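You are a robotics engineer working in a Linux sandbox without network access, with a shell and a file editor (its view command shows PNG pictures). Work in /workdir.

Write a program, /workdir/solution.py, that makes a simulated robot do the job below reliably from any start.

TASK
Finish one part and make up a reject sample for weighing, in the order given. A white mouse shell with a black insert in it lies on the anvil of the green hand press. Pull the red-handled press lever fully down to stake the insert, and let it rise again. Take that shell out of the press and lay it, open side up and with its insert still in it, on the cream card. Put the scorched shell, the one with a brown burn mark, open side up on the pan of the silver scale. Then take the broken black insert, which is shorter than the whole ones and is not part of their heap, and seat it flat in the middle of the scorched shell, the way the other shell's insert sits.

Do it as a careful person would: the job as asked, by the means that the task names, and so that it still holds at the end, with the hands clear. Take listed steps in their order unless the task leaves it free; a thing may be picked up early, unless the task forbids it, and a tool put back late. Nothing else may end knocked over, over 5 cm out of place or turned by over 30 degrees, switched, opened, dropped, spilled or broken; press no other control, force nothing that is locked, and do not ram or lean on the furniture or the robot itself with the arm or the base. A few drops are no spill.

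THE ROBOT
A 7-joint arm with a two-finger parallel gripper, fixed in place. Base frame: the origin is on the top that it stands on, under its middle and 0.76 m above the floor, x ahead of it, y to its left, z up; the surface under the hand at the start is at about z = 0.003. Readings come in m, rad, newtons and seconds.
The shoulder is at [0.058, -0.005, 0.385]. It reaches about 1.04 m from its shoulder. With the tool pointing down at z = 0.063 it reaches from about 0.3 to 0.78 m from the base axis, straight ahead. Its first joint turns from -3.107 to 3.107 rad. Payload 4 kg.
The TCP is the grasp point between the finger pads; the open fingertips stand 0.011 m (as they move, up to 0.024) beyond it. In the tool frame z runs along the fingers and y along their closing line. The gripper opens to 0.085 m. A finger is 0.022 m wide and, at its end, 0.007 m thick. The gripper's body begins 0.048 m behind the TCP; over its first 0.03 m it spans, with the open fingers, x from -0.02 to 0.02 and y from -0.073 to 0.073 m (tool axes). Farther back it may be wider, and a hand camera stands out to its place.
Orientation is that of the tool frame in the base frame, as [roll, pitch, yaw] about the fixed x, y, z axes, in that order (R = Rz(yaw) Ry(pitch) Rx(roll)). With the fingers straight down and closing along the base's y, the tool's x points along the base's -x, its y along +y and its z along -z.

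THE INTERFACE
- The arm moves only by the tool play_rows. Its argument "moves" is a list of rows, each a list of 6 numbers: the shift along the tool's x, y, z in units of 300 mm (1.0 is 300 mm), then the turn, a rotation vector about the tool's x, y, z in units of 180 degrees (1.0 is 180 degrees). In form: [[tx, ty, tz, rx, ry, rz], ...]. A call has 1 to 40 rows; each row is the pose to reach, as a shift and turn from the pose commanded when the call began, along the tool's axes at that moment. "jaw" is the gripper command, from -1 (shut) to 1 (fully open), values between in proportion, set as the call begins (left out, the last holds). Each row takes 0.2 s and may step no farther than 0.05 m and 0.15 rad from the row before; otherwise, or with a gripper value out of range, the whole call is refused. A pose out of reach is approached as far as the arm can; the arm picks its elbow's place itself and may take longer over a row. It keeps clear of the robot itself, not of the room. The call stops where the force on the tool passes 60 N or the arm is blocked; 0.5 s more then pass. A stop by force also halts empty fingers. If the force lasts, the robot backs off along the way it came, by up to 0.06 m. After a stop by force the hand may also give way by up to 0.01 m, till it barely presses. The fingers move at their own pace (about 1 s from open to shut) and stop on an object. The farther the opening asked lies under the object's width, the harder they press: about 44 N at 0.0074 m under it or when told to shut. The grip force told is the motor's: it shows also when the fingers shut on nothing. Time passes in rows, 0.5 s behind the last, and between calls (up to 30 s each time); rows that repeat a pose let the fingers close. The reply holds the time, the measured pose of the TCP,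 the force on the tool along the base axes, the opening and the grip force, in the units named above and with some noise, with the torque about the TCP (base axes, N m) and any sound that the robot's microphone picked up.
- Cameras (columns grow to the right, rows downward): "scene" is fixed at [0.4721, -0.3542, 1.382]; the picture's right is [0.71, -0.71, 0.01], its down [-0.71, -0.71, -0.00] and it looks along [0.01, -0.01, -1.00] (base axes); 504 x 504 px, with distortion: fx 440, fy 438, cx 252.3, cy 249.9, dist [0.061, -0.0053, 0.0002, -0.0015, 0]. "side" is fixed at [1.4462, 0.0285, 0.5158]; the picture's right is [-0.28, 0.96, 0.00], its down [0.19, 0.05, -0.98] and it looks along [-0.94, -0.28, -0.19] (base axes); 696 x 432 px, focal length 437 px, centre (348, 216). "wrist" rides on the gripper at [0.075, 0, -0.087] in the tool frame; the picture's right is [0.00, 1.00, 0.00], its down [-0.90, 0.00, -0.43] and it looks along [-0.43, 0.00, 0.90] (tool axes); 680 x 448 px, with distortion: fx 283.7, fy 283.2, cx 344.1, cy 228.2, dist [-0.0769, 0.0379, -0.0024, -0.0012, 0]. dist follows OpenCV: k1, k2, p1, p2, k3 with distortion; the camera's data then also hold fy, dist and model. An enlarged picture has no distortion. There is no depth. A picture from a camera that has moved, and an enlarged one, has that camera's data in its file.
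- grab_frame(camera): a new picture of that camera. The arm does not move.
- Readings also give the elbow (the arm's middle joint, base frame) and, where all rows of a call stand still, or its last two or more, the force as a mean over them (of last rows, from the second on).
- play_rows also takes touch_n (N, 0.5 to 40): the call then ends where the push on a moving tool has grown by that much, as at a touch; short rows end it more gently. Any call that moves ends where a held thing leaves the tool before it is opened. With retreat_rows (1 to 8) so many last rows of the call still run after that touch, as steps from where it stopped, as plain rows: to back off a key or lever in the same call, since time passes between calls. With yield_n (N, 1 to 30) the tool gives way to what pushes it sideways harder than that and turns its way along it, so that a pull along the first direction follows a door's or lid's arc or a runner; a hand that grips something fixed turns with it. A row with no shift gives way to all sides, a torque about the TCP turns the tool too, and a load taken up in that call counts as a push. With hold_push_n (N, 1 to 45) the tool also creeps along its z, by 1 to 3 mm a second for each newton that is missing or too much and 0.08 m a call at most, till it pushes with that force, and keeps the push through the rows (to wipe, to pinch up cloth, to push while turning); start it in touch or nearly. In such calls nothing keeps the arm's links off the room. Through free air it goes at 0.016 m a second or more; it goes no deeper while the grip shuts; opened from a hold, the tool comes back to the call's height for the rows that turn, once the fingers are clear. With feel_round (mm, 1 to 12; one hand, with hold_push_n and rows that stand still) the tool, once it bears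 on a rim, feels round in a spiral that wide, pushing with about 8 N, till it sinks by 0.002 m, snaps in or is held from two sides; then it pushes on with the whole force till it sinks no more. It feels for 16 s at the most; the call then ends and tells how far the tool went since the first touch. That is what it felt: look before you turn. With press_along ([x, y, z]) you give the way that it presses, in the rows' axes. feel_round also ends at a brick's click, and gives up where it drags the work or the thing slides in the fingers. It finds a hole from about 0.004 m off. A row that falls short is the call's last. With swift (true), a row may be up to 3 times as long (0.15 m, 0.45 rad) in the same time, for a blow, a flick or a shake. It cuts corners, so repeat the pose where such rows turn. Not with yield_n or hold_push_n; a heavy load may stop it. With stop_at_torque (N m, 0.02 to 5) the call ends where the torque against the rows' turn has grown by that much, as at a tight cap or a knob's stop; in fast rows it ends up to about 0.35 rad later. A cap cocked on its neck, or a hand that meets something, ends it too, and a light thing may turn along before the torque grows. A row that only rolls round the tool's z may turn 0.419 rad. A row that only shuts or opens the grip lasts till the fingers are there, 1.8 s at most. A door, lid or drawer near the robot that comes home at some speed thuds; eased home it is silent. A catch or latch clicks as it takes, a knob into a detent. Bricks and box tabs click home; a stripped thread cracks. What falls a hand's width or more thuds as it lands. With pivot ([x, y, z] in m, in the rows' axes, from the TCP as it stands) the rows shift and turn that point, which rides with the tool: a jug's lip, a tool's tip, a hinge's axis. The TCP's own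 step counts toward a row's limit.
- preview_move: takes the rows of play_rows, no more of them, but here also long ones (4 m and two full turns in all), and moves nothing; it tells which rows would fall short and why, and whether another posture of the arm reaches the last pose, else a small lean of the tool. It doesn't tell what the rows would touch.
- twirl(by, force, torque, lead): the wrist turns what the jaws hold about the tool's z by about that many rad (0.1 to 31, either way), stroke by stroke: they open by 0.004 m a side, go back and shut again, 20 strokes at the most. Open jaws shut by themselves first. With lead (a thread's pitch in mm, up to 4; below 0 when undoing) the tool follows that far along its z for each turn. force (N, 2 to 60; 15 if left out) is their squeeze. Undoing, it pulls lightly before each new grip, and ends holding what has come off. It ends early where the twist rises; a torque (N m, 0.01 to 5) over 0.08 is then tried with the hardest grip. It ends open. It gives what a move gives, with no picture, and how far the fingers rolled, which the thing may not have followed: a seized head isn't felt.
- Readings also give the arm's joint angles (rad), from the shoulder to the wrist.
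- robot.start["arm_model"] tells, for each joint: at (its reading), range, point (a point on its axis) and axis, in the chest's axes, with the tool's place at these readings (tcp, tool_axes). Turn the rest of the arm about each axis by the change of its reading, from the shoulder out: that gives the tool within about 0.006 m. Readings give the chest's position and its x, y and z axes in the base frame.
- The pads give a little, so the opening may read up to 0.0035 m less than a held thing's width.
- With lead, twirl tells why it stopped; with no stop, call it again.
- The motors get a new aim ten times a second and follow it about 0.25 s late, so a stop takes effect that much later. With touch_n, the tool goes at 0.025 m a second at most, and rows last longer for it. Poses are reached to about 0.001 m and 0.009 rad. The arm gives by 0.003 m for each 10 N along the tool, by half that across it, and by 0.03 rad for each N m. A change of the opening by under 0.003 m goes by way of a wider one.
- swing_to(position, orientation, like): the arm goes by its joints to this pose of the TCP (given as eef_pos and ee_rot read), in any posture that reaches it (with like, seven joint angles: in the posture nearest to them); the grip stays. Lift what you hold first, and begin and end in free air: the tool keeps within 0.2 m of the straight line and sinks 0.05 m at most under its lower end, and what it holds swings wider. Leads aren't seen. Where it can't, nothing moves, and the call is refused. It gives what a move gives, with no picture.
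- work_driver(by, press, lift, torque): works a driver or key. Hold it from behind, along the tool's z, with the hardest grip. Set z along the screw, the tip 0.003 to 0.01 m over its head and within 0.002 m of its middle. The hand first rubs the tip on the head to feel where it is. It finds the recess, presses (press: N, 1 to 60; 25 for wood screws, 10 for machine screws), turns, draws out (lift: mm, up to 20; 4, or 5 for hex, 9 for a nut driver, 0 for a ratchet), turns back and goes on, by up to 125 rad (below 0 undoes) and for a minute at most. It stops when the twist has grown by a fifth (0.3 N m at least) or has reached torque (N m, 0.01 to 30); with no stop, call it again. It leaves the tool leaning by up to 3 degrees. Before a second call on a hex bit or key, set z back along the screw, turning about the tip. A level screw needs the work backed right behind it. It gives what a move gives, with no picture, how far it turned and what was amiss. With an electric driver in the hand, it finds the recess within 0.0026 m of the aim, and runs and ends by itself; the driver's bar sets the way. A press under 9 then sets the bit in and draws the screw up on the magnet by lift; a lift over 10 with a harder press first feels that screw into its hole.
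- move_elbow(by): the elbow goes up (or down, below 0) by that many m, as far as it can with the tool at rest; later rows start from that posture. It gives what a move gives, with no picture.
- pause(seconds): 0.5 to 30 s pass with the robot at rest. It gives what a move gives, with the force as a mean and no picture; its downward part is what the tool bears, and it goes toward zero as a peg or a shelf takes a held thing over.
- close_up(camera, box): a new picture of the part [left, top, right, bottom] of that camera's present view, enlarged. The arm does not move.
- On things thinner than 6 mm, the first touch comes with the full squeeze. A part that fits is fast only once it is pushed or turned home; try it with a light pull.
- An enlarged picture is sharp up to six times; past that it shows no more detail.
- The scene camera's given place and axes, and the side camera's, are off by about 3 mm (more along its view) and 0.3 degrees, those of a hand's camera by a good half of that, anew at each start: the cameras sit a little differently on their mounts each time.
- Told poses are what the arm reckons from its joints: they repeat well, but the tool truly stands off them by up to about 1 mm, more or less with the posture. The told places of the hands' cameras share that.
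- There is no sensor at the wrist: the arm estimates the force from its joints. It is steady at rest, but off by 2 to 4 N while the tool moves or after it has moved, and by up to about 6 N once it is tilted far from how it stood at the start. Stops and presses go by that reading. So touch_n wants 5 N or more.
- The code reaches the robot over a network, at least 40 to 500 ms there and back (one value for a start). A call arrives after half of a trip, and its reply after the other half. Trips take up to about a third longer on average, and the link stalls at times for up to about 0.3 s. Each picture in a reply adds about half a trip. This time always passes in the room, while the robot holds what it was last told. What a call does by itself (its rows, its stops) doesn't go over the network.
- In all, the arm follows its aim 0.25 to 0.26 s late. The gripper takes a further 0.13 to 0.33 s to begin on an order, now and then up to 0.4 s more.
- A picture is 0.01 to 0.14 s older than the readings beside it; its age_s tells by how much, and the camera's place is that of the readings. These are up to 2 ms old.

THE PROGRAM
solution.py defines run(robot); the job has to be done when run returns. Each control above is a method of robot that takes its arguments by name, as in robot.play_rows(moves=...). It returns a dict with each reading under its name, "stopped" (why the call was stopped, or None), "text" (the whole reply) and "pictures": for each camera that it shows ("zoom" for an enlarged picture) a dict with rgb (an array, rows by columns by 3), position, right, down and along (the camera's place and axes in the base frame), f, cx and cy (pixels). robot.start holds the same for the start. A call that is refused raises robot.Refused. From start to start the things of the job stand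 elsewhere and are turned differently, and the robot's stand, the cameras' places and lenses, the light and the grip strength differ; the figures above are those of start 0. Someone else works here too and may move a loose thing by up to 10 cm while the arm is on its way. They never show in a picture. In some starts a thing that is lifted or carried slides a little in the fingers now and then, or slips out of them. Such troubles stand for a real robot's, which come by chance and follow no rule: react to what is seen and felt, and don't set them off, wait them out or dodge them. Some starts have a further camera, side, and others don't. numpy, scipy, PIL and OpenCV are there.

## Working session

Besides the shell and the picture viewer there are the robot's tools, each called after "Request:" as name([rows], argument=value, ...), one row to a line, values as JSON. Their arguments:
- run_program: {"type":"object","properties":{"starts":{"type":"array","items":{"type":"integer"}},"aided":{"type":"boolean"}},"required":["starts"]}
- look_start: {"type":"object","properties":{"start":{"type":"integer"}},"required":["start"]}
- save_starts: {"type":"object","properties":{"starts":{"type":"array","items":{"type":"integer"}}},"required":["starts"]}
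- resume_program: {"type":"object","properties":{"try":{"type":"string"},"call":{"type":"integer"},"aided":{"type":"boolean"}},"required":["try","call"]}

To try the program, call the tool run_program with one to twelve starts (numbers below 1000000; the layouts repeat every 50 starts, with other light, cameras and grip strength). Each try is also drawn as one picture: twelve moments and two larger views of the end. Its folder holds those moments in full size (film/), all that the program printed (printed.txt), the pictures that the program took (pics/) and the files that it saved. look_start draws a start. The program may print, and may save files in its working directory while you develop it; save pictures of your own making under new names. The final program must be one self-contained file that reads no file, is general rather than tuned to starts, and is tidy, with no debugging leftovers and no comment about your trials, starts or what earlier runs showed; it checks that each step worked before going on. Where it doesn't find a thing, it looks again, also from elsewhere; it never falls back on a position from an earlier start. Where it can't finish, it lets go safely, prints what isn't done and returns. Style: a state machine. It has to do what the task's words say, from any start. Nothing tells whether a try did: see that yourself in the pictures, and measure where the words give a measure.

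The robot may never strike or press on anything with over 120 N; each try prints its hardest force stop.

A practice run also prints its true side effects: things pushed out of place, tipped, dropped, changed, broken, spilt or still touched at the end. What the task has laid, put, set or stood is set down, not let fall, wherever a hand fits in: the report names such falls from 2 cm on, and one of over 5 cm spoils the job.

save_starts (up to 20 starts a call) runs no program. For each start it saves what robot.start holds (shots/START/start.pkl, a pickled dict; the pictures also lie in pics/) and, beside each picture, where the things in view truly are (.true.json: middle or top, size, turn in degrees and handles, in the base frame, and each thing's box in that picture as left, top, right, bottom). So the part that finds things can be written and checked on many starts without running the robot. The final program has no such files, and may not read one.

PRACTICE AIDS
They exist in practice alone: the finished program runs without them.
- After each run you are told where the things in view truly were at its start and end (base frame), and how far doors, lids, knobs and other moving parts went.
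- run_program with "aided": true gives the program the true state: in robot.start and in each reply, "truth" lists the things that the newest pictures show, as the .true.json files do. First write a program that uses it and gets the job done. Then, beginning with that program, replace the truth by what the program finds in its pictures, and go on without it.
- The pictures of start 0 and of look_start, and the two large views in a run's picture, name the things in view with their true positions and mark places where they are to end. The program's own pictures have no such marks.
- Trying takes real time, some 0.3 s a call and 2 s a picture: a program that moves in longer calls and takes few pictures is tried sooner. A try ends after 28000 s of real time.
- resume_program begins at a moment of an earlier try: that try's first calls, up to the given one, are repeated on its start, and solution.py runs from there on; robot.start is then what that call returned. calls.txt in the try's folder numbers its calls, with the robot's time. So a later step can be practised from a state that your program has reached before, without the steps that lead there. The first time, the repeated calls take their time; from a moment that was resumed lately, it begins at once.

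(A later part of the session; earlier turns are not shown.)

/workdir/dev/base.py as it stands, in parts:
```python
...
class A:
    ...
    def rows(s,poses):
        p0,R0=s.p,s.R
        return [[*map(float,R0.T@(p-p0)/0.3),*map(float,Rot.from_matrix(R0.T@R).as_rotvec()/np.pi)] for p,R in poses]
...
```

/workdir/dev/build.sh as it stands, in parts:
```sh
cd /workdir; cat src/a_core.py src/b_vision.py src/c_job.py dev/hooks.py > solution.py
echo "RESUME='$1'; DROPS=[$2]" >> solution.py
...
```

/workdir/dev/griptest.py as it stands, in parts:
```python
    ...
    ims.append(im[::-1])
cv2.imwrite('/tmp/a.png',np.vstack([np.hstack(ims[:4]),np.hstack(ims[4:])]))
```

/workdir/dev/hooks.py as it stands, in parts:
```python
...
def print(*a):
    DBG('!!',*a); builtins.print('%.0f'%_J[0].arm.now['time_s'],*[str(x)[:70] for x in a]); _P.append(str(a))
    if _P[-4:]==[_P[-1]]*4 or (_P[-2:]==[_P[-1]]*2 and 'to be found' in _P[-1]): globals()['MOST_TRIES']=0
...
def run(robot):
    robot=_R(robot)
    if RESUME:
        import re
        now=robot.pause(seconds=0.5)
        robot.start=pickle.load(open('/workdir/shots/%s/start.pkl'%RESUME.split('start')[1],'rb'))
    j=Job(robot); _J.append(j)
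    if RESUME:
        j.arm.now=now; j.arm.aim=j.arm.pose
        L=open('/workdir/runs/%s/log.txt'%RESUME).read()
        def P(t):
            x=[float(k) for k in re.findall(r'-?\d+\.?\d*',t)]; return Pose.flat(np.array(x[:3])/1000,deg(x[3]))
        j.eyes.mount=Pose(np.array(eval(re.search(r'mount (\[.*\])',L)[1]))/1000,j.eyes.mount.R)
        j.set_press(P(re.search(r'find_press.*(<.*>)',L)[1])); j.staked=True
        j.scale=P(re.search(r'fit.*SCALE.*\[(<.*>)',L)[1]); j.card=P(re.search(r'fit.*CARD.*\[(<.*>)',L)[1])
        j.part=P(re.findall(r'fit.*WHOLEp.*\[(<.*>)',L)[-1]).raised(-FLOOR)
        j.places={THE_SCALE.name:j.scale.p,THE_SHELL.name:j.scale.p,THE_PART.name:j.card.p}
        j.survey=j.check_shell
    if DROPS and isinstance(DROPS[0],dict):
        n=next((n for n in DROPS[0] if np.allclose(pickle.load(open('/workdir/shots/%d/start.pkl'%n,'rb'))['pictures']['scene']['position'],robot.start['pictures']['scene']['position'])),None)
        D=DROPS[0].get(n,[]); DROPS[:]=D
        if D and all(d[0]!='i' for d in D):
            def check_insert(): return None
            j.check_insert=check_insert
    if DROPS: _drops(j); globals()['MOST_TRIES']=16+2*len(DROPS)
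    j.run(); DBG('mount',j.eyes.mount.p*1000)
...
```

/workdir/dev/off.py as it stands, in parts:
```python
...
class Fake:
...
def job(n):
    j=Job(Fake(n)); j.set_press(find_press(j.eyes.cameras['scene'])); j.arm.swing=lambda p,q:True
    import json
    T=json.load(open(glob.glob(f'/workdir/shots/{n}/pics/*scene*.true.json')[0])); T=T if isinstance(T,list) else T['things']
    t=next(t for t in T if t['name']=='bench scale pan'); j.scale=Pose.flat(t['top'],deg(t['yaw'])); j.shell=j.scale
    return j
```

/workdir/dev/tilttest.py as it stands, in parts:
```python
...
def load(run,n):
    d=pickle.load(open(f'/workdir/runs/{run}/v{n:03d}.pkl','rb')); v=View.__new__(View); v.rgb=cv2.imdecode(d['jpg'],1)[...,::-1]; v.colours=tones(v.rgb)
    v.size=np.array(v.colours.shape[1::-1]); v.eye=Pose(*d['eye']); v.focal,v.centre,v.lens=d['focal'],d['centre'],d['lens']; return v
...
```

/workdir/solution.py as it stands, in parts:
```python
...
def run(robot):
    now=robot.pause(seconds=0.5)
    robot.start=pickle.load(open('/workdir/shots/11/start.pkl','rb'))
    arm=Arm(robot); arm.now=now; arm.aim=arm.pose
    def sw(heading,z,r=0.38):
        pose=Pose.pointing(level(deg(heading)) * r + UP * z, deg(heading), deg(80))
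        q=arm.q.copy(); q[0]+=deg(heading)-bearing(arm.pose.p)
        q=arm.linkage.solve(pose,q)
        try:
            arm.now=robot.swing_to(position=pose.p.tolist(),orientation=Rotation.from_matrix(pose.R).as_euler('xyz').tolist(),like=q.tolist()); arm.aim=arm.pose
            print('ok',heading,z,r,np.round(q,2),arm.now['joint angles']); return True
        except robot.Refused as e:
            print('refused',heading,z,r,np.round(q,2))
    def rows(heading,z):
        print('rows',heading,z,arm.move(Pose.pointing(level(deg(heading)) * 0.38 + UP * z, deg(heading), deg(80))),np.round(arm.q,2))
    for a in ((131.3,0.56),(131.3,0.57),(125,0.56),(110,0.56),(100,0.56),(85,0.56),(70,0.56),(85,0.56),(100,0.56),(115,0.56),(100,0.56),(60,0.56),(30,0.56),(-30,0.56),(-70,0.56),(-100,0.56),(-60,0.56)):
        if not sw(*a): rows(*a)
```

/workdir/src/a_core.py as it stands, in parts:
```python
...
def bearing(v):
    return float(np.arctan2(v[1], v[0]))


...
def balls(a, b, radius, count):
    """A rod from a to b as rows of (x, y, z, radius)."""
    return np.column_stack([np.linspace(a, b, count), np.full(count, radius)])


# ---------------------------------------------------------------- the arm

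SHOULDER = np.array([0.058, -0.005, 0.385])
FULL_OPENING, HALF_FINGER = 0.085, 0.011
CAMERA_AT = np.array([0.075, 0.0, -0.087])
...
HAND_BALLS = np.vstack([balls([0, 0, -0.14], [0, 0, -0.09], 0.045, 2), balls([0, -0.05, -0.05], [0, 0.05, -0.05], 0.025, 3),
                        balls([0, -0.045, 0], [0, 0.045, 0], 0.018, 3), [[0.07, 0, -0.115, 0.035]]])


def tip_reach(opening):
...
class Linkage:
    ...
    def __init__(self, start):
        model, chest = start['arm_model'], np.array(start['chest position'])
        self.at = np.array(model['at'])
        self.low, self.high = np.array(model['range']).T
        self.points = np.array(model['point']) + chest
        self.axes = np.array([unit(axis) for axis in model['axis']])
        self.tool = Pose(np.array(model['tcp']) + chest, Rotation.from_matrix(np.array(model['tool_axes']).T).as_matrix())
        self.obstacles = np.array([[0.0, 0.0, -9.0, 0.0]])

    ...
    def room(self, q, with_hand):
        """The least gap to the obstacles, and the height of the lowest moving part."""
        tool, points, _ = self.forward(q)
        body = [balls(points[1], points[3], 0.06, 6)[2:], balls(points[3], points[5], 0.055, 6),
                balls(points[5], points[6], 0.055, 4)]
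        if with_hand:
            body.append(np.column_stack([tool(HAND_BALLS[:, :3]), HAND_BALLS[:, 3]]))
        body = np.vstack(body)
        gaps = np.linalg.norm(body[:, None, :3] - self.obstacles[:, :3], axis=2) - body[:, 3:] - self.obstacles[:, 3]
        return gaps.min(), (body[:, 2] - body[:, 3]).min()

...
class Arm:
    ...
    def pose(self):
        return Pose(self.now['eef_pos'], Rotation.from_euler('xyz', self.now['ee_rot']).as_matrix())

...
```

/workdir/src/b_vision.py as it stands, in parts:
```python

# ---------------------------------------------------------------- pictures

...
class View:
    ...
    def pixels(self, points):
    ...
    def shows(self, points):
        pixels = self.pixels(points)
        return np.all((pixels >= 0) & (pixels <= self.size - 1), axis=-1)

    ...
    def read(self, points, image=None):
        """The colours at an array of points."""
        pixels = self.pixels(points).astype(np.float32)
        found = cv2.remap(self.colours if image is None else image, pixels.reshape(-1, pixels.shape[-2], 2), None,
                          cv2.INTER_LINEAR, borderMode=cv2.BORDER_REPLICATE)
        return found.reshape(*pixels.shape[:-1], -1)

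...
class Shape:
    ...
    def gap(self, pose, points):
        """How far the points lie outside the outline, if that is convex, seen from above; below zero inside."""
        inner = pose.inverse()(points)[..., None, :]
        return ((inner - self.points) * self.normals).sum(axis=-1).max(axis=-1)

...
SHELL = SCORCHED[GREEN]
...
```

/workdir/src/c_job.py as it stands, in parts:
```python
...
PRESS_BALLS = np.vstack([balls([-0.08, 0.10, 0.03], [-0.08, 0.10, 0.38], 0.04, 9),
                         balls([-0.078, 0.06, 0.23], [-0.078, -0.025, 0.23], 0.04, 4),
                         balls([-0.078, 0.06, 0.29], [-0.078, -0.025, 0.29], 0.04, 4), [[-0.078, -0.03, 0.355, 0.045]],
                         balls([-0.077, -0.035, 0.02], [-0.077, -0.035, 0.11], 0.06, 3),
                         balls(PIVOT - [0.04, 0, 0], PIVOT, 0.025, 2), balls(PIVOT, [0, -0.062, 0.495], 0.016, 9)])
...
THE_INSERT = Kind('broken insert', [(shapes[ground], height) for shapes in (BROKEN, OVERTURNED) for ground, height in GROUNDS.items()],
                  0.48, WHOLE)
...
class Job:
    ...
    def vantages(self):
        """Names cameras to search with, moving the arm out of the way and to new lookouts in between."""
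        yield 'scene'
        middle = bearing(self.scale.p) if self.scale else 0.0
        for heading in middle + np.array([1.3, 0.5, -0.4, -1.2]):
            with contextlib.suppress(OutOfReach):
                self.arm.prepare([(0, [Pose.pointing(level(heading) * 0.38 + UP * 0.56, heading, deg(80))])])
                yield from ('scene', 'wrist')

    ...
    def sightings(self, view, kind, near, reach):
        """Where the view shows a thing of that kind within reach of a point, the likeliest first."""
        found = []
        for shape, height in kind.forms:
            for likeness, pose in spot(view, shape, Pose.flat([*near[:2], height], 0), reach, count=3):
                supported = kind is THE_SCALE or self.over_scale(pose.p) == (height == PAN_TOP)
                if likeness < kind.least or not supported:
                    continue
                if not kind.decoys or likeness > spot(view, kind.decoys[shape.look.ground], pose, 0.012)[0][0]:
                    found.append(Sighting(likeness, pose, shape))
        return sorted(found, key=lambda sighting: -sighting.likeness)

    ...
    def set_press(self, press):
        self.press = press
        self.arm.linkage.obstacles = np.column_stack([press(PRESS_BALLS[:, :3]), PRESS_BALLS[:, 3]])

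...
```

View /workdir/runs/040_start11/film.png

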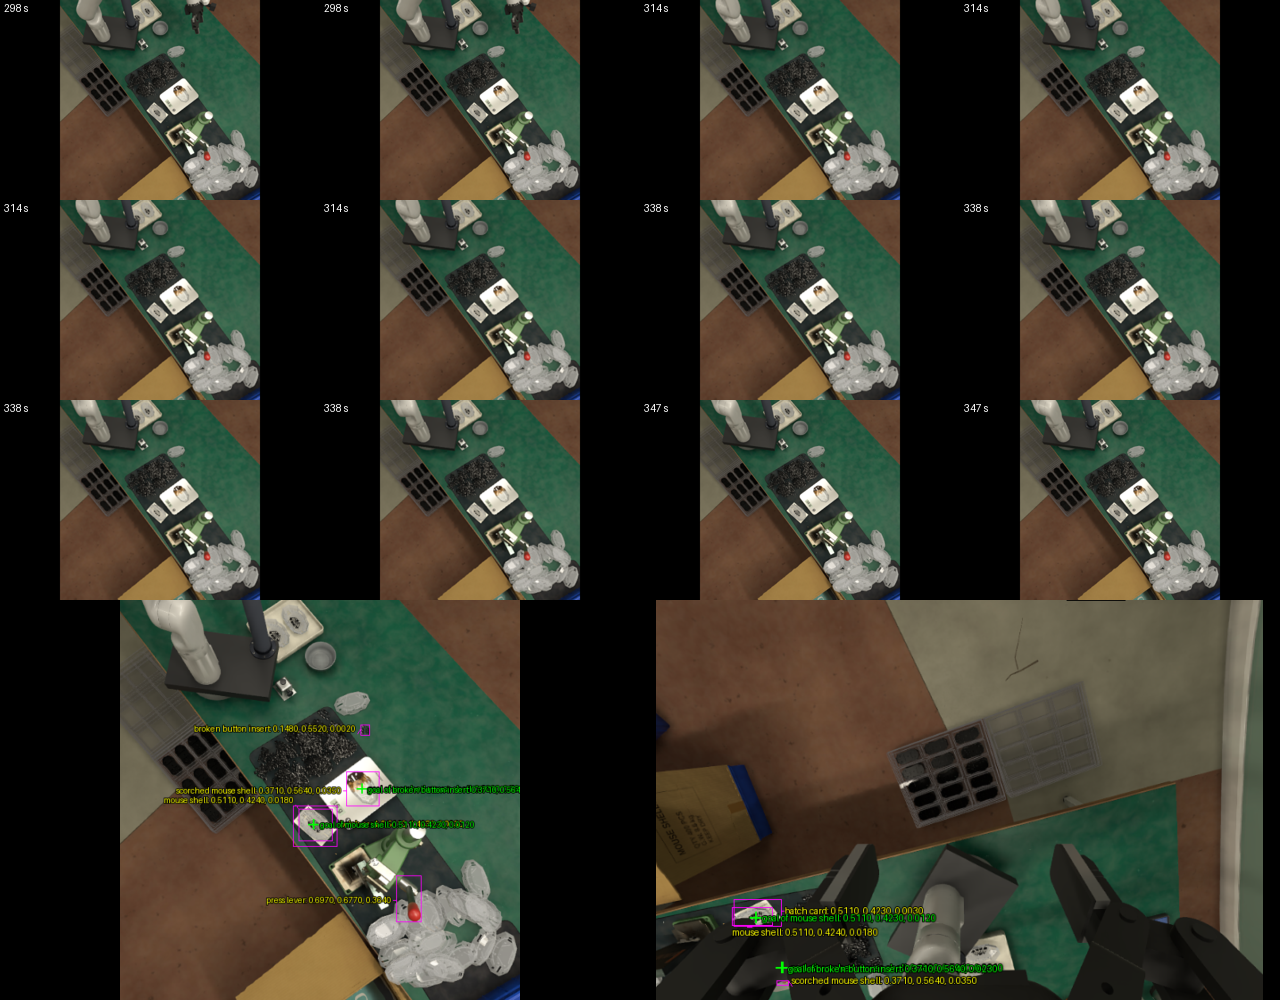

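```bash
cd /workdir; cat dev/off.py | head -30; python3 - <<'EOF'
import pickle,sys,cv2,numpy as np
ns={}
exec(open('src/a_core.py').read()+open('src/b_vision.py').read(),ns)
View,Pose,lattice=ns['View'],ns['Pose'],ns['lattice']
tiles=[]
for n in (0,3,6,9,11,14,17,20,23,27,31,36):
    s=pickle.load(open('shots/%d/start.pkl'%n,'rb')); p=s['pictures']['scene']; v=View(p)
    pts=lattice(0.45,0.003); pts=pts[::-1]+[0.1,0,0.02]
    im=v.read(pts,p['rgb']).copy(); im[~v.shows(pts)]=0
    cv2.putText(im,str(n),(5,20),0,0.7,(255,255,0),2)
    cv2.circle(im,(150-33,150),3,(255,0,0),-1)
    tiles.append(im)
cv2.imwrite('/tmp/a.png',np.vstack([np.hstack(tiles[i:i+4]) for i in (0,4,8)])[...,::-1])
EOF
```

```text
import pickle,sys,time,re,glob
def DBG(*a): pass
exec(''.join(open('/workdir/src/'+f).read() for f in ('a_core.py','b_vision.py','c_job.py')))
class Fake:
    class Refused(Exception): pass
    def __init__(s,n): s.start=pickle.load(open(f'/workdir/shots/{n}/start.pkl','rb'))
def job(n):
    j=Job(Fake(n)); j.set_press(find_press(j.eyes.cameras['scene'])); j.arm.swing=lambda p,q:True
    import json
    T=json.load(open(glob.glob(f'/workdir/shots/{n}/pics/*scene*.true.json')[0])); T=T if isinstance(T,list) else T['things']
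    t=next(t for t in T if t['name']=='bench scale pan'); j.scale=Pose.flat(t['top'],deg(t['yaw'])); j.shell=j.scale
    return j
```

View /tmp/a.png

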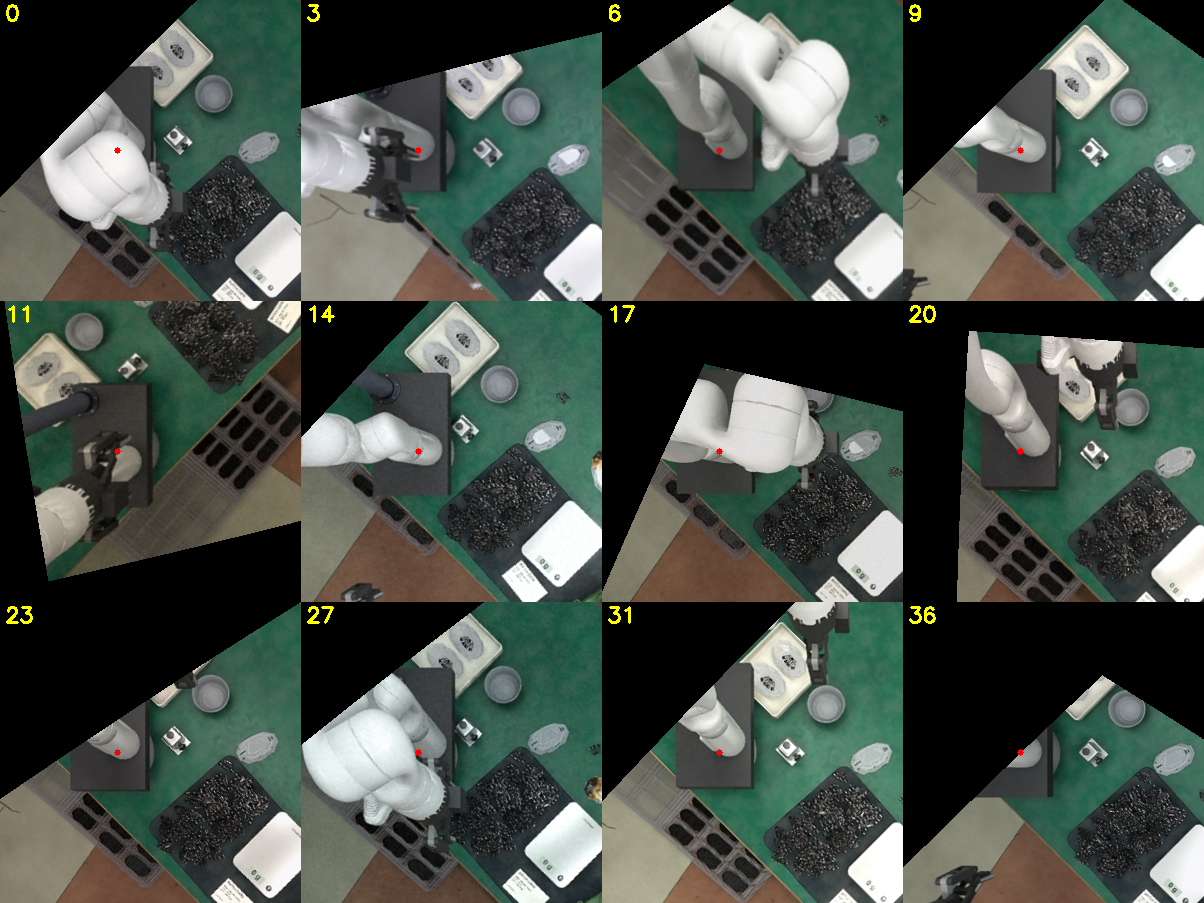

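```bash
cd /workdir; python3 - <<'EOF'
import pickle,sys,cv2,numpy as np,glob
ns={}
exec(open('src/a_core.py').read()+open('src/b_vision.py').read(),ns)
View,Pose,lattice,Linkage,balls=[ns[k] for k in 'View Pose lattice Linkage balls'.split()]
tiles=[]
for n in range(40):
    s=pickle.load(open('shots/%d/start.pkl'%n,'rb'))
    for cam in ('side',):
        if cam not in s['pictures']: continue
        p=s['pictures'][cam]; v=View(p)
        P=np.array([[-0.085,0.17,z] for z in np.arange(0,1.11,0.1)])
        if v.shows(P).sum()>=9:
            im=p['rgb'].copy()
            for x,y in v.pixels(P): cv2.circle(im,(int(x),int(y)),2,(255,0,0),-1)
            cv2.putText(im,str(n),(5,20),0,0.7,(255,255,0),2)
            tiles.append(cv2.resize(im,(600,400)))
print(len(tiles))
tiles=(tiles+[tiles[0]*0]*6)[:6]
cv2.imwrite('/tmp/a.png',np.vstack([np.hstack(tiles[i:i+2]) for i in (0,2,4)])[...,::-1])
s=pickle.load(open('shots/11/start.pkl','rb')); L=Linkage(s)
for top in (0.6,0.7,0.8,0.9,1.0):
    L.obstacles=balls([-0.085,0.17,0.05],[-0.085,0.17,top],0.025,30)
    print(top,[round(L.room(np.array(q),True)[0],3) for q in ([2.88,0.14,0.7,1.25,-0.09,1.6,-0.02],[2.56,0.14,0.19,1.23,-0.01,1.6,-0.09],[2.46,0.13,0.18,1.24,-0.01,1.6,-0.1],[1.49,0.56,-0.44,1.48,0.79,1.01,-0.78],[1.25,0.84,-0.47,1.83,1.54,0.63,-0.4])])
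EOF
```

```text
13
0.6 [np.float64(0.108), np.float64(0.106), np.float64(0.108), np.float64(0.081), np.float64(0.112)]
0.7 [np.float64(0.057), np.float64(0.056), np.float64(0.055), np.float64(0.08), np.float64(0.112)]
0.8 [np.float64(-0.032), np.float64(-0.025), np.float64(-0.035), np.float64(0.08), np.float64(0.112)]
0.9 [np.float64(-0.054), np.float64(-0.041), np.float64(-0.06), np.float64(0.08), np.float64(0.112)]
1.0 [np.float64(-0.053), np.float64(-0.041), np.float64(-0.06), np.float64(0.08), np.float64(0.112)]
```

View /tmp/a.png

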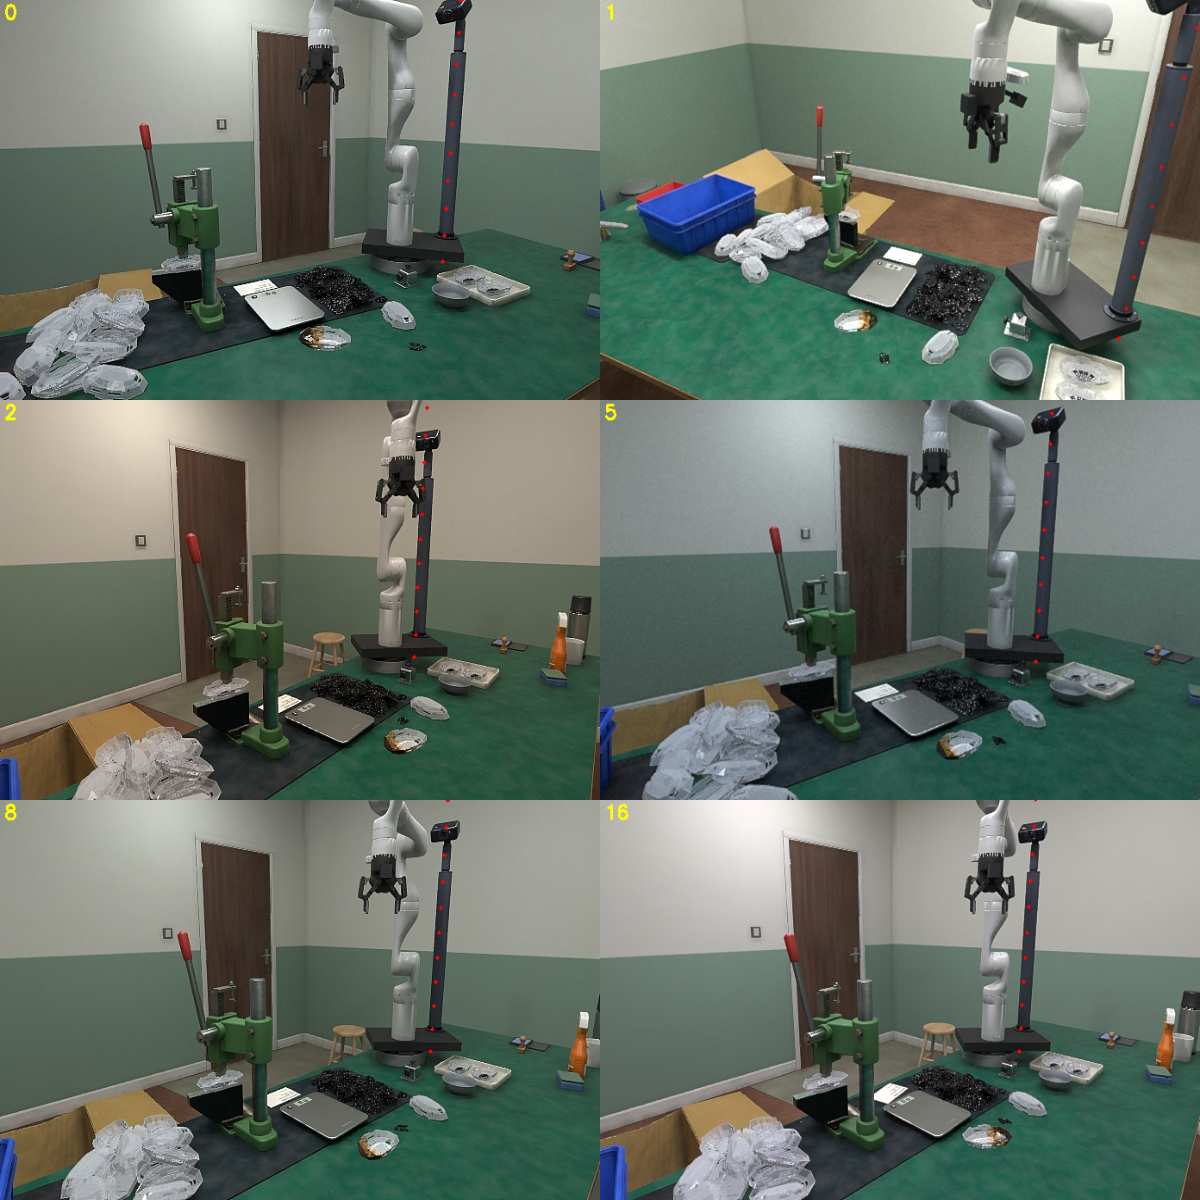

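```bash
cd /workdir; cp -r src dev/src_v4; python3 - <<'EOF'
import re
def sub(f,a,b):
    s=open(f).read(); assert s.count(a)==1,(f,a,s.count(a)); open(f,'w').write(s.replace(a,b))
sub('src/a_core.py',"""                        balls([0, -0.045, 0], [0, 0.045, 0], 0.018, 3), [[0.07, 0, -0.115, 0.035]]])
""","""                        balls([0, -0.045, 0], [0, 0.045, 0], 0.018, 3), [[0.07, 0, -0.115, 0.035]]])
MAST_BALLS = balls([-0.08, 0.17, 0.15], [-0.08, 0.17, 0.9], 0.035, 12)
""")
sub('src/a_core.py',"self.obstacles = np.array([[0.0, 0.0, -9.0, 0.0]])","self.obstacles = MAST_BALLS")
sub('src/c_job.py',"self.arm.linkage.obstacles = np.column_stack([press(PRESS_BALLS[:, :3]), PRESS_BALLS[:, 3]])",
 "self.arm.linkage.obstacles = np.vstack([MAST_BALLS, placed(press, PRESS_BALLS)])")
sub('src/a_core.py',"body.append(np.column_stack([tool(HAND_BALLS[:, :3]), HAND_BALLS[:, 3]]))","body.append(placed(tool, HAND_BALLS))")
sub('src/a_core.py',"""    return np.column_stack([np.linspace(a, b, count), np.full(count, radius)])
""","""    return np.column_stack([np.linspace(a, b, count), np.full(count, radius)])


def placed(pose, rows):
    \"\"\"Balls that are given in the pose's frame, in the outer one.\"\"\"
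    return np.column_stack([pose(rows[:, :3]), rows[:, 3]])
""")
sub('src/c_job.py',"for heading in middle + np.array([1.3, 0.5, -0.4, -1.2]):","for heading in np.clip(middle - np.copysign(1, middle) * np.array([1.3, 0.5, -0.4, -1.2]), -1.3, 1.3):")
sub('src/c_job.py',"""                if likeness < kind.least or not supported:
""","""                if likeness < kind.least or not supported or (kind is THE_INSERT and SHELL.gap(self.shell, pose.p) < -0.004):
""")
EOF
python3 - <<'EOF'
exec(open('/workdir/dev/off.py').read())
print([round(float(job(n).arm.linkage.room(np.array(Fake(n).start['joint angles']),True)[0]),2) for n in range(40)])
print([round(float(np.degrees(bearing(job(n).scale.p)))) for n in range(40)])
EOF
sh dev/build.sh
```

```text
[0.14, 0.13, 0.13, 0.13, 0.13, 0.14, 0.13, 0.14, 0.13, 0.15, 0.14, 0.13, 0.14, 0.14, 0.15, 0.2, 0.13, 0.13, 0.14, 0.18, 0.13, 0.13, 0.14, 0.21, 0.14, 0.17, 0.17, 0.14, 0.13, 0.14, 0.15, 0.19, 0.14, 0.13, 0.15, 0.15, 0.14, 0.15, 0.13, 0.14]
[-31, -31, -31, -32, -30, -30, -31, -31, -32, -32, -31, 57, -32, -31, -30, -32, -31, -31, -31, -31, -32, -30, -31, -31, -30, -31, -30, -30, -31, -32, -30, -32, -31, -31, -31, -30, -32, -31, -31, -31]
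```

Request:
run_program(starts=[11,61,111], aided=true)

```text
start 11: the program ran to its end; ended at 583 s after 314 calls; force stops 0; side effects: none; picture: runs/041_start11/film.png
truly, at the start (base frame, m): press lever middle [0.697, 0.677, 0.364], turned to -0.0 degrees (shut 0.0, open 110.0); mouse shell middle [0.666, 0.607, 0.129], turned 41.0 degrees; batch card middle [0.511, 0.423, 0.003], turned 56.0 degrees; scorched mouse shell middle [0.222, 0.682, 0.014], turned -81.0 degrees; bench scale pan top [0.369, 0.564, 0.021], turned 45.0 degrees; broken button insert middle [0.148, 0.552, 0.002], turned 6.0 degrees; mouse shell seat top [0.222, 0.682, 0.002], turned -81.0 degrees
truly, at the end (base frame, m): press lever middle [0.697, 0.677, 0.364], turned to -0.0 degrees (shut 0.0, open 110.0); mouse shell middle [0.513, 0.423, 0.018], turned 56.0 degrees; batch card middle [0.511, 0.423, 0.003], turned 56.0 degrees; scorched mouse shell middle [0.369, 0.567, 0.035], turned -134.0 degrees; bench scale pan top [0.369, 0.564, 0.021], turned 45.0 degrees; broken button insert middle [0.373, 0.572, 0.025], turned -133.0 degrees; mouse shell seat top [0.369, 0.567, 0.023], turned -134.0 degrees; button insert middle [0.307, 0.415, 0.03], turned -36.0 degrees; button insert middle [0.295, 0.41, 0.034], turned -55.0 degrees; button insert middle [0.314, 0.399, 0.024], turned 162.0 degrees; button insert middle [0.295, 0.419, 0.023], turned -31.0 degrees; button insert middle [0.37, 0.334, 0.026], turned -41.0 degrees; button insert middle [0.37, 0.339, 0.022], turned -165.0 degrees; button insert middle [0.326, 0.39, 0.014], turned -37.0 degrees; button insert middle [0.305, 0.427, 0.015], turned -26.0 degrees; button insert middle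 [0.288, 0.424, 0.02], turned 79.0 degrees
truly, parts that move: press lever turns from 0 (shut) to 110 (open) degrees: -0 at the start, -0 to 105.1 on the way, -0 at the end; press ram slides from 0 (shut) to 31 (open) mm: 0 at the start, 0 to 29.2 on the way, 0 at the end; bench scale tare button slides from 0 (shut) to 2 (open) mm: -0 at the start, -0 to -0 on the way, -0 at the end
97 lay_part: it slipped out of the fingers
206 weigh_shell: the scorched shell has moved
246 weigh_shell: it slipped out of the fingers
480 seat_insert: it slipped out of the fingers
583 Done.

start 61: the program ran to its end; ended at 353 s after 156 calls; force stops 0; side effects: none; picture: runs/041_start61/film.png
truly, at the start (base frame, m): press lever middle [0.697, 0.677, 0.364], turned to -0.0 degrees (shut 0.0, open 110.0); mouse shell middle [0.666, 0.607, 0.129], turned 41.0 degrees; batch card middle [0.511, 0.423, 0.003], turned 56.0 degrees; scorched mouse shell middle [0.222, 0.682, 0.014], turned -81.0 degrees; bench scale pan top [0.369, 0.564, 0.021], turned 45.0 degrees; broken button insert middle [0.148, 0.552, 0.002], turned 6.0 degrees; mouse shell seat top [0.222, 0.682, 0.002], turned -81.0 degrees
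truly, at the end (base frame, m): press lever middle [0.697, 0.677, 0.364], turned to -0.0 degrees (shut 0.0, open 110.0); mouse shell middle [0.51, 0.424, 0.018], turned 56.0 degrees; batch card middle [0.511, 0.423, 0.003], turned 56.0 degrees; scorched mouse shell middle [0.371, 0.566, 0.035], turned -135.0 degrees; bench scale pan top [0.369, 0.564, 0.021], turned 45.0 degrees; broken button insert middle [0.376, 0.57, 0.025], turned -134.0 degrees; mouse shell seat top [0.371, 0.566, 0.023], turned -135.0 degrees; button insert middle [0.307, 0.415, 0.03], turned -36.0 degrees; button insert middle [0.295, 0.41, 0.034], turned -55.0 degrees; button insert middle [0.314, 0.399, 0.024], turned 162.0 degrees; button insert middle [0.295, 0.419, 0.023], turned -31.0 degrees; button insert middle [0.37, 0.334, 0.026], turned -41.0 degrees; button insert middle [0.37, 0.339, 0.022], turned -165.0 degrees; button insert middle [0.326, 0.39, 0.014], turned -37.0 degrees; button insert middle [0.305, 0.427, 0.015], turned -26.0 degrees; button insert middle [0.288, 0.424, 0.02], turned 79.0 degrees
truly, parts that move: press lever turns from 0 (shut) to 110 (open) degrees: -0 at the start, -0 to 105.1 on the way, -0 at the end; press ram slides from 0 (shut) to 31 (open) mm: 0 at the start, 0 to 29.2 on the way, 0 at the end; bench scale tare button slides from 0 (shut) to 2 (open) mm: -0 at the start, -0 to -0 on the way, -0 at the end
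353 Done.

start 111: the program ran to its end; ended at 277 s after 162 calls; force stops 0; side effects: none; picture: runs/041_start111/film.png
truly, at the start (base frame, m): press lever middle [0.697, 0.677, 0.364], turned to -0.0 degrees (shut 0.0, open 110.0); mouse shell middle [0.666, 0.607, 0.129], turned 41.0 degrees; batch card middle [0.511, 0.423, 0.003], turned 56.0 degrees; scorched mouse shell middle [0.222, 0.682, 0.014], turned -81.0 degrees; bench scale pan top [0.369, 0.564, 0.021], turned 45.0 degrees; broken button insert middle [0.148, 0.552, 0.002], turned 6.0 degrees; mouse shell seat top [0.222, 0.682, 0.002], turned -81.0 degrees
truly, at the end (base frame, m): press lever middle [0.697, 0.677, 0.364], turned to -0.0 degrees (shut 0.0, open 110.0); mouse shell middle [0.512, 0.424, 0.018], turned 56.0 degrees; batch card middle [0.511, 0.423, 0.003], turned 56.0 degrees; scorched mouse shell middle [0.372, 0.565, 0.035], turned -134.0 degrees; bench scale pan top [0.369, 0.564, 0.021], turned 45.0 degrees; broken button insert middle [0.376, 0.569, 0.025], turned -134.0 degrees; mouse shell seat top [0.372, 0.565, 0.023], turned -134.0 degrees; button insert middle [0.307, 0.415, 0.03], turned -36.0 degrees; button insert middle [0.295, 0.41, 0.034], turned -55.0 degrees; button insert middle [0.314, 0.399, 0.024], turned 162.0 degrees; button insert middle [0.295, 0.419, 0.023], turned -31.0 degrees; button insert middle [0.37, 0.334, 0.026], turned -41.0 degrees; button insert middle [0.37, 0.339, 0.022], turned -165.0 degrees; button insert middle [0.326, 0.39, 0.014], turned -37.0 degrees; button insert middle [0.288, 0.424, 0.02], turned 79.0 degrees; button insert middle [0.305, 0.427, 0.015], turned -26.0 degrees
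truly, parts that move: press lever turns from 0 (shut) to 110 (open) degrees: -0 at the start, -0 to 105.1 on the way, -0 at the end; press ram slides from 0 (shut) to 31 (open) mm: 0 at the start, 0 to 29.2 on the way, 0 at the end; bench scale tare button slides from 0 (shut) to 2 (open) mm: -0 at the start, -0 to -0 on the way, -0 at the end
277 Done.
```

```bash
cd /workdir; cat src/a_core.py src/b_vision.py src/c_job.py > /tmp/all.py; wc /tmp/all.py; awk 'length>120{n++} END{print n}' /tmp/all.py; awk 'length>120{print FILENAME":"FNR": "length}' src/*.py | tr '\n' ' '; python3 -m pyflakes --version; python3 -m pycodestyle --version; python3 -m black --version; python3 - <<'EOF'
import ast,re,collections
s=open('/tmp/all.py').read(); t=ast.parse(s)
names=set()
for n in ast.walk(t):
    if isinstance(n,(ast.FunctionDef,ast.ClassDef)): names.add(n.name)
    if isinstance(n,ast.Name) and isinstance(n.ctx,ast.Store) and n.id.isupper(): names.add(n.id)
    if isinstance(n,ast.Attribute) and isinstance(n.ctx,ast.Store): names.add(n.attr)
print([n for n in names if len(re.findall(r'\b'+n+r'\b',s))<2])
EOF
```

```text
 1491  8769 76104 /tmp/all.py
44
src/a_core.py:126: 124 src/a_core.py:145: 122 src/a_core.py:229: 123 src/a_core.py:273: 124 src/b_vision.py:102: 123 src/b_vision.py:170: 122 src/b_vision.py:176: 134 src/b_vision.py:186: 126 src/b_vision.py:199: 125 src/b_vision.py:309: 121 src/b_vision.py:350: 141 src/c_job.py:47: 122 src/c_job.py:109: 128 src/c_job.py:123: 135 src/c_job.py:158: 126 src/c_job.py:187: 124 src/c_job.py:213: 124 src/c_job.py:247: 125 src/c_job.py:267: 122 src/c_job.py:273: 128 src/c_job.py:293: 138 src/c_job.py:339: 126 src/c_job.py:373: 121 src/c_job.py:375: 127 src/c_job.py:391: 128 src/c_job.py:420: 139 src/c_job.py:446: 148 src/c_job.py:454: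 127 src/c_job.py:458: 127 src/c_job.py:495: 127 src/c_job.py:504: 130 src/c_job.py:512: 122 src/c_job.py:536: 124 src/c_job.py:553: 124 src/c_job.py:570: 121 src/c_job.py:580: 125 src/c_job.py:609: 135 src/c_job.py:680: 130 src/c_job.py:691: 122 src/c_job.py:693: 127 src/c_job.py:737: 128 src/c_job.py:766: 131 src/c_job.py:768: 122 src/c_job.py:784: 129 ['__call__', '__matmul__']
python3.13: No module named pyflakes
python3.13: No module named pycodestyle
python3.13: No module named black
```

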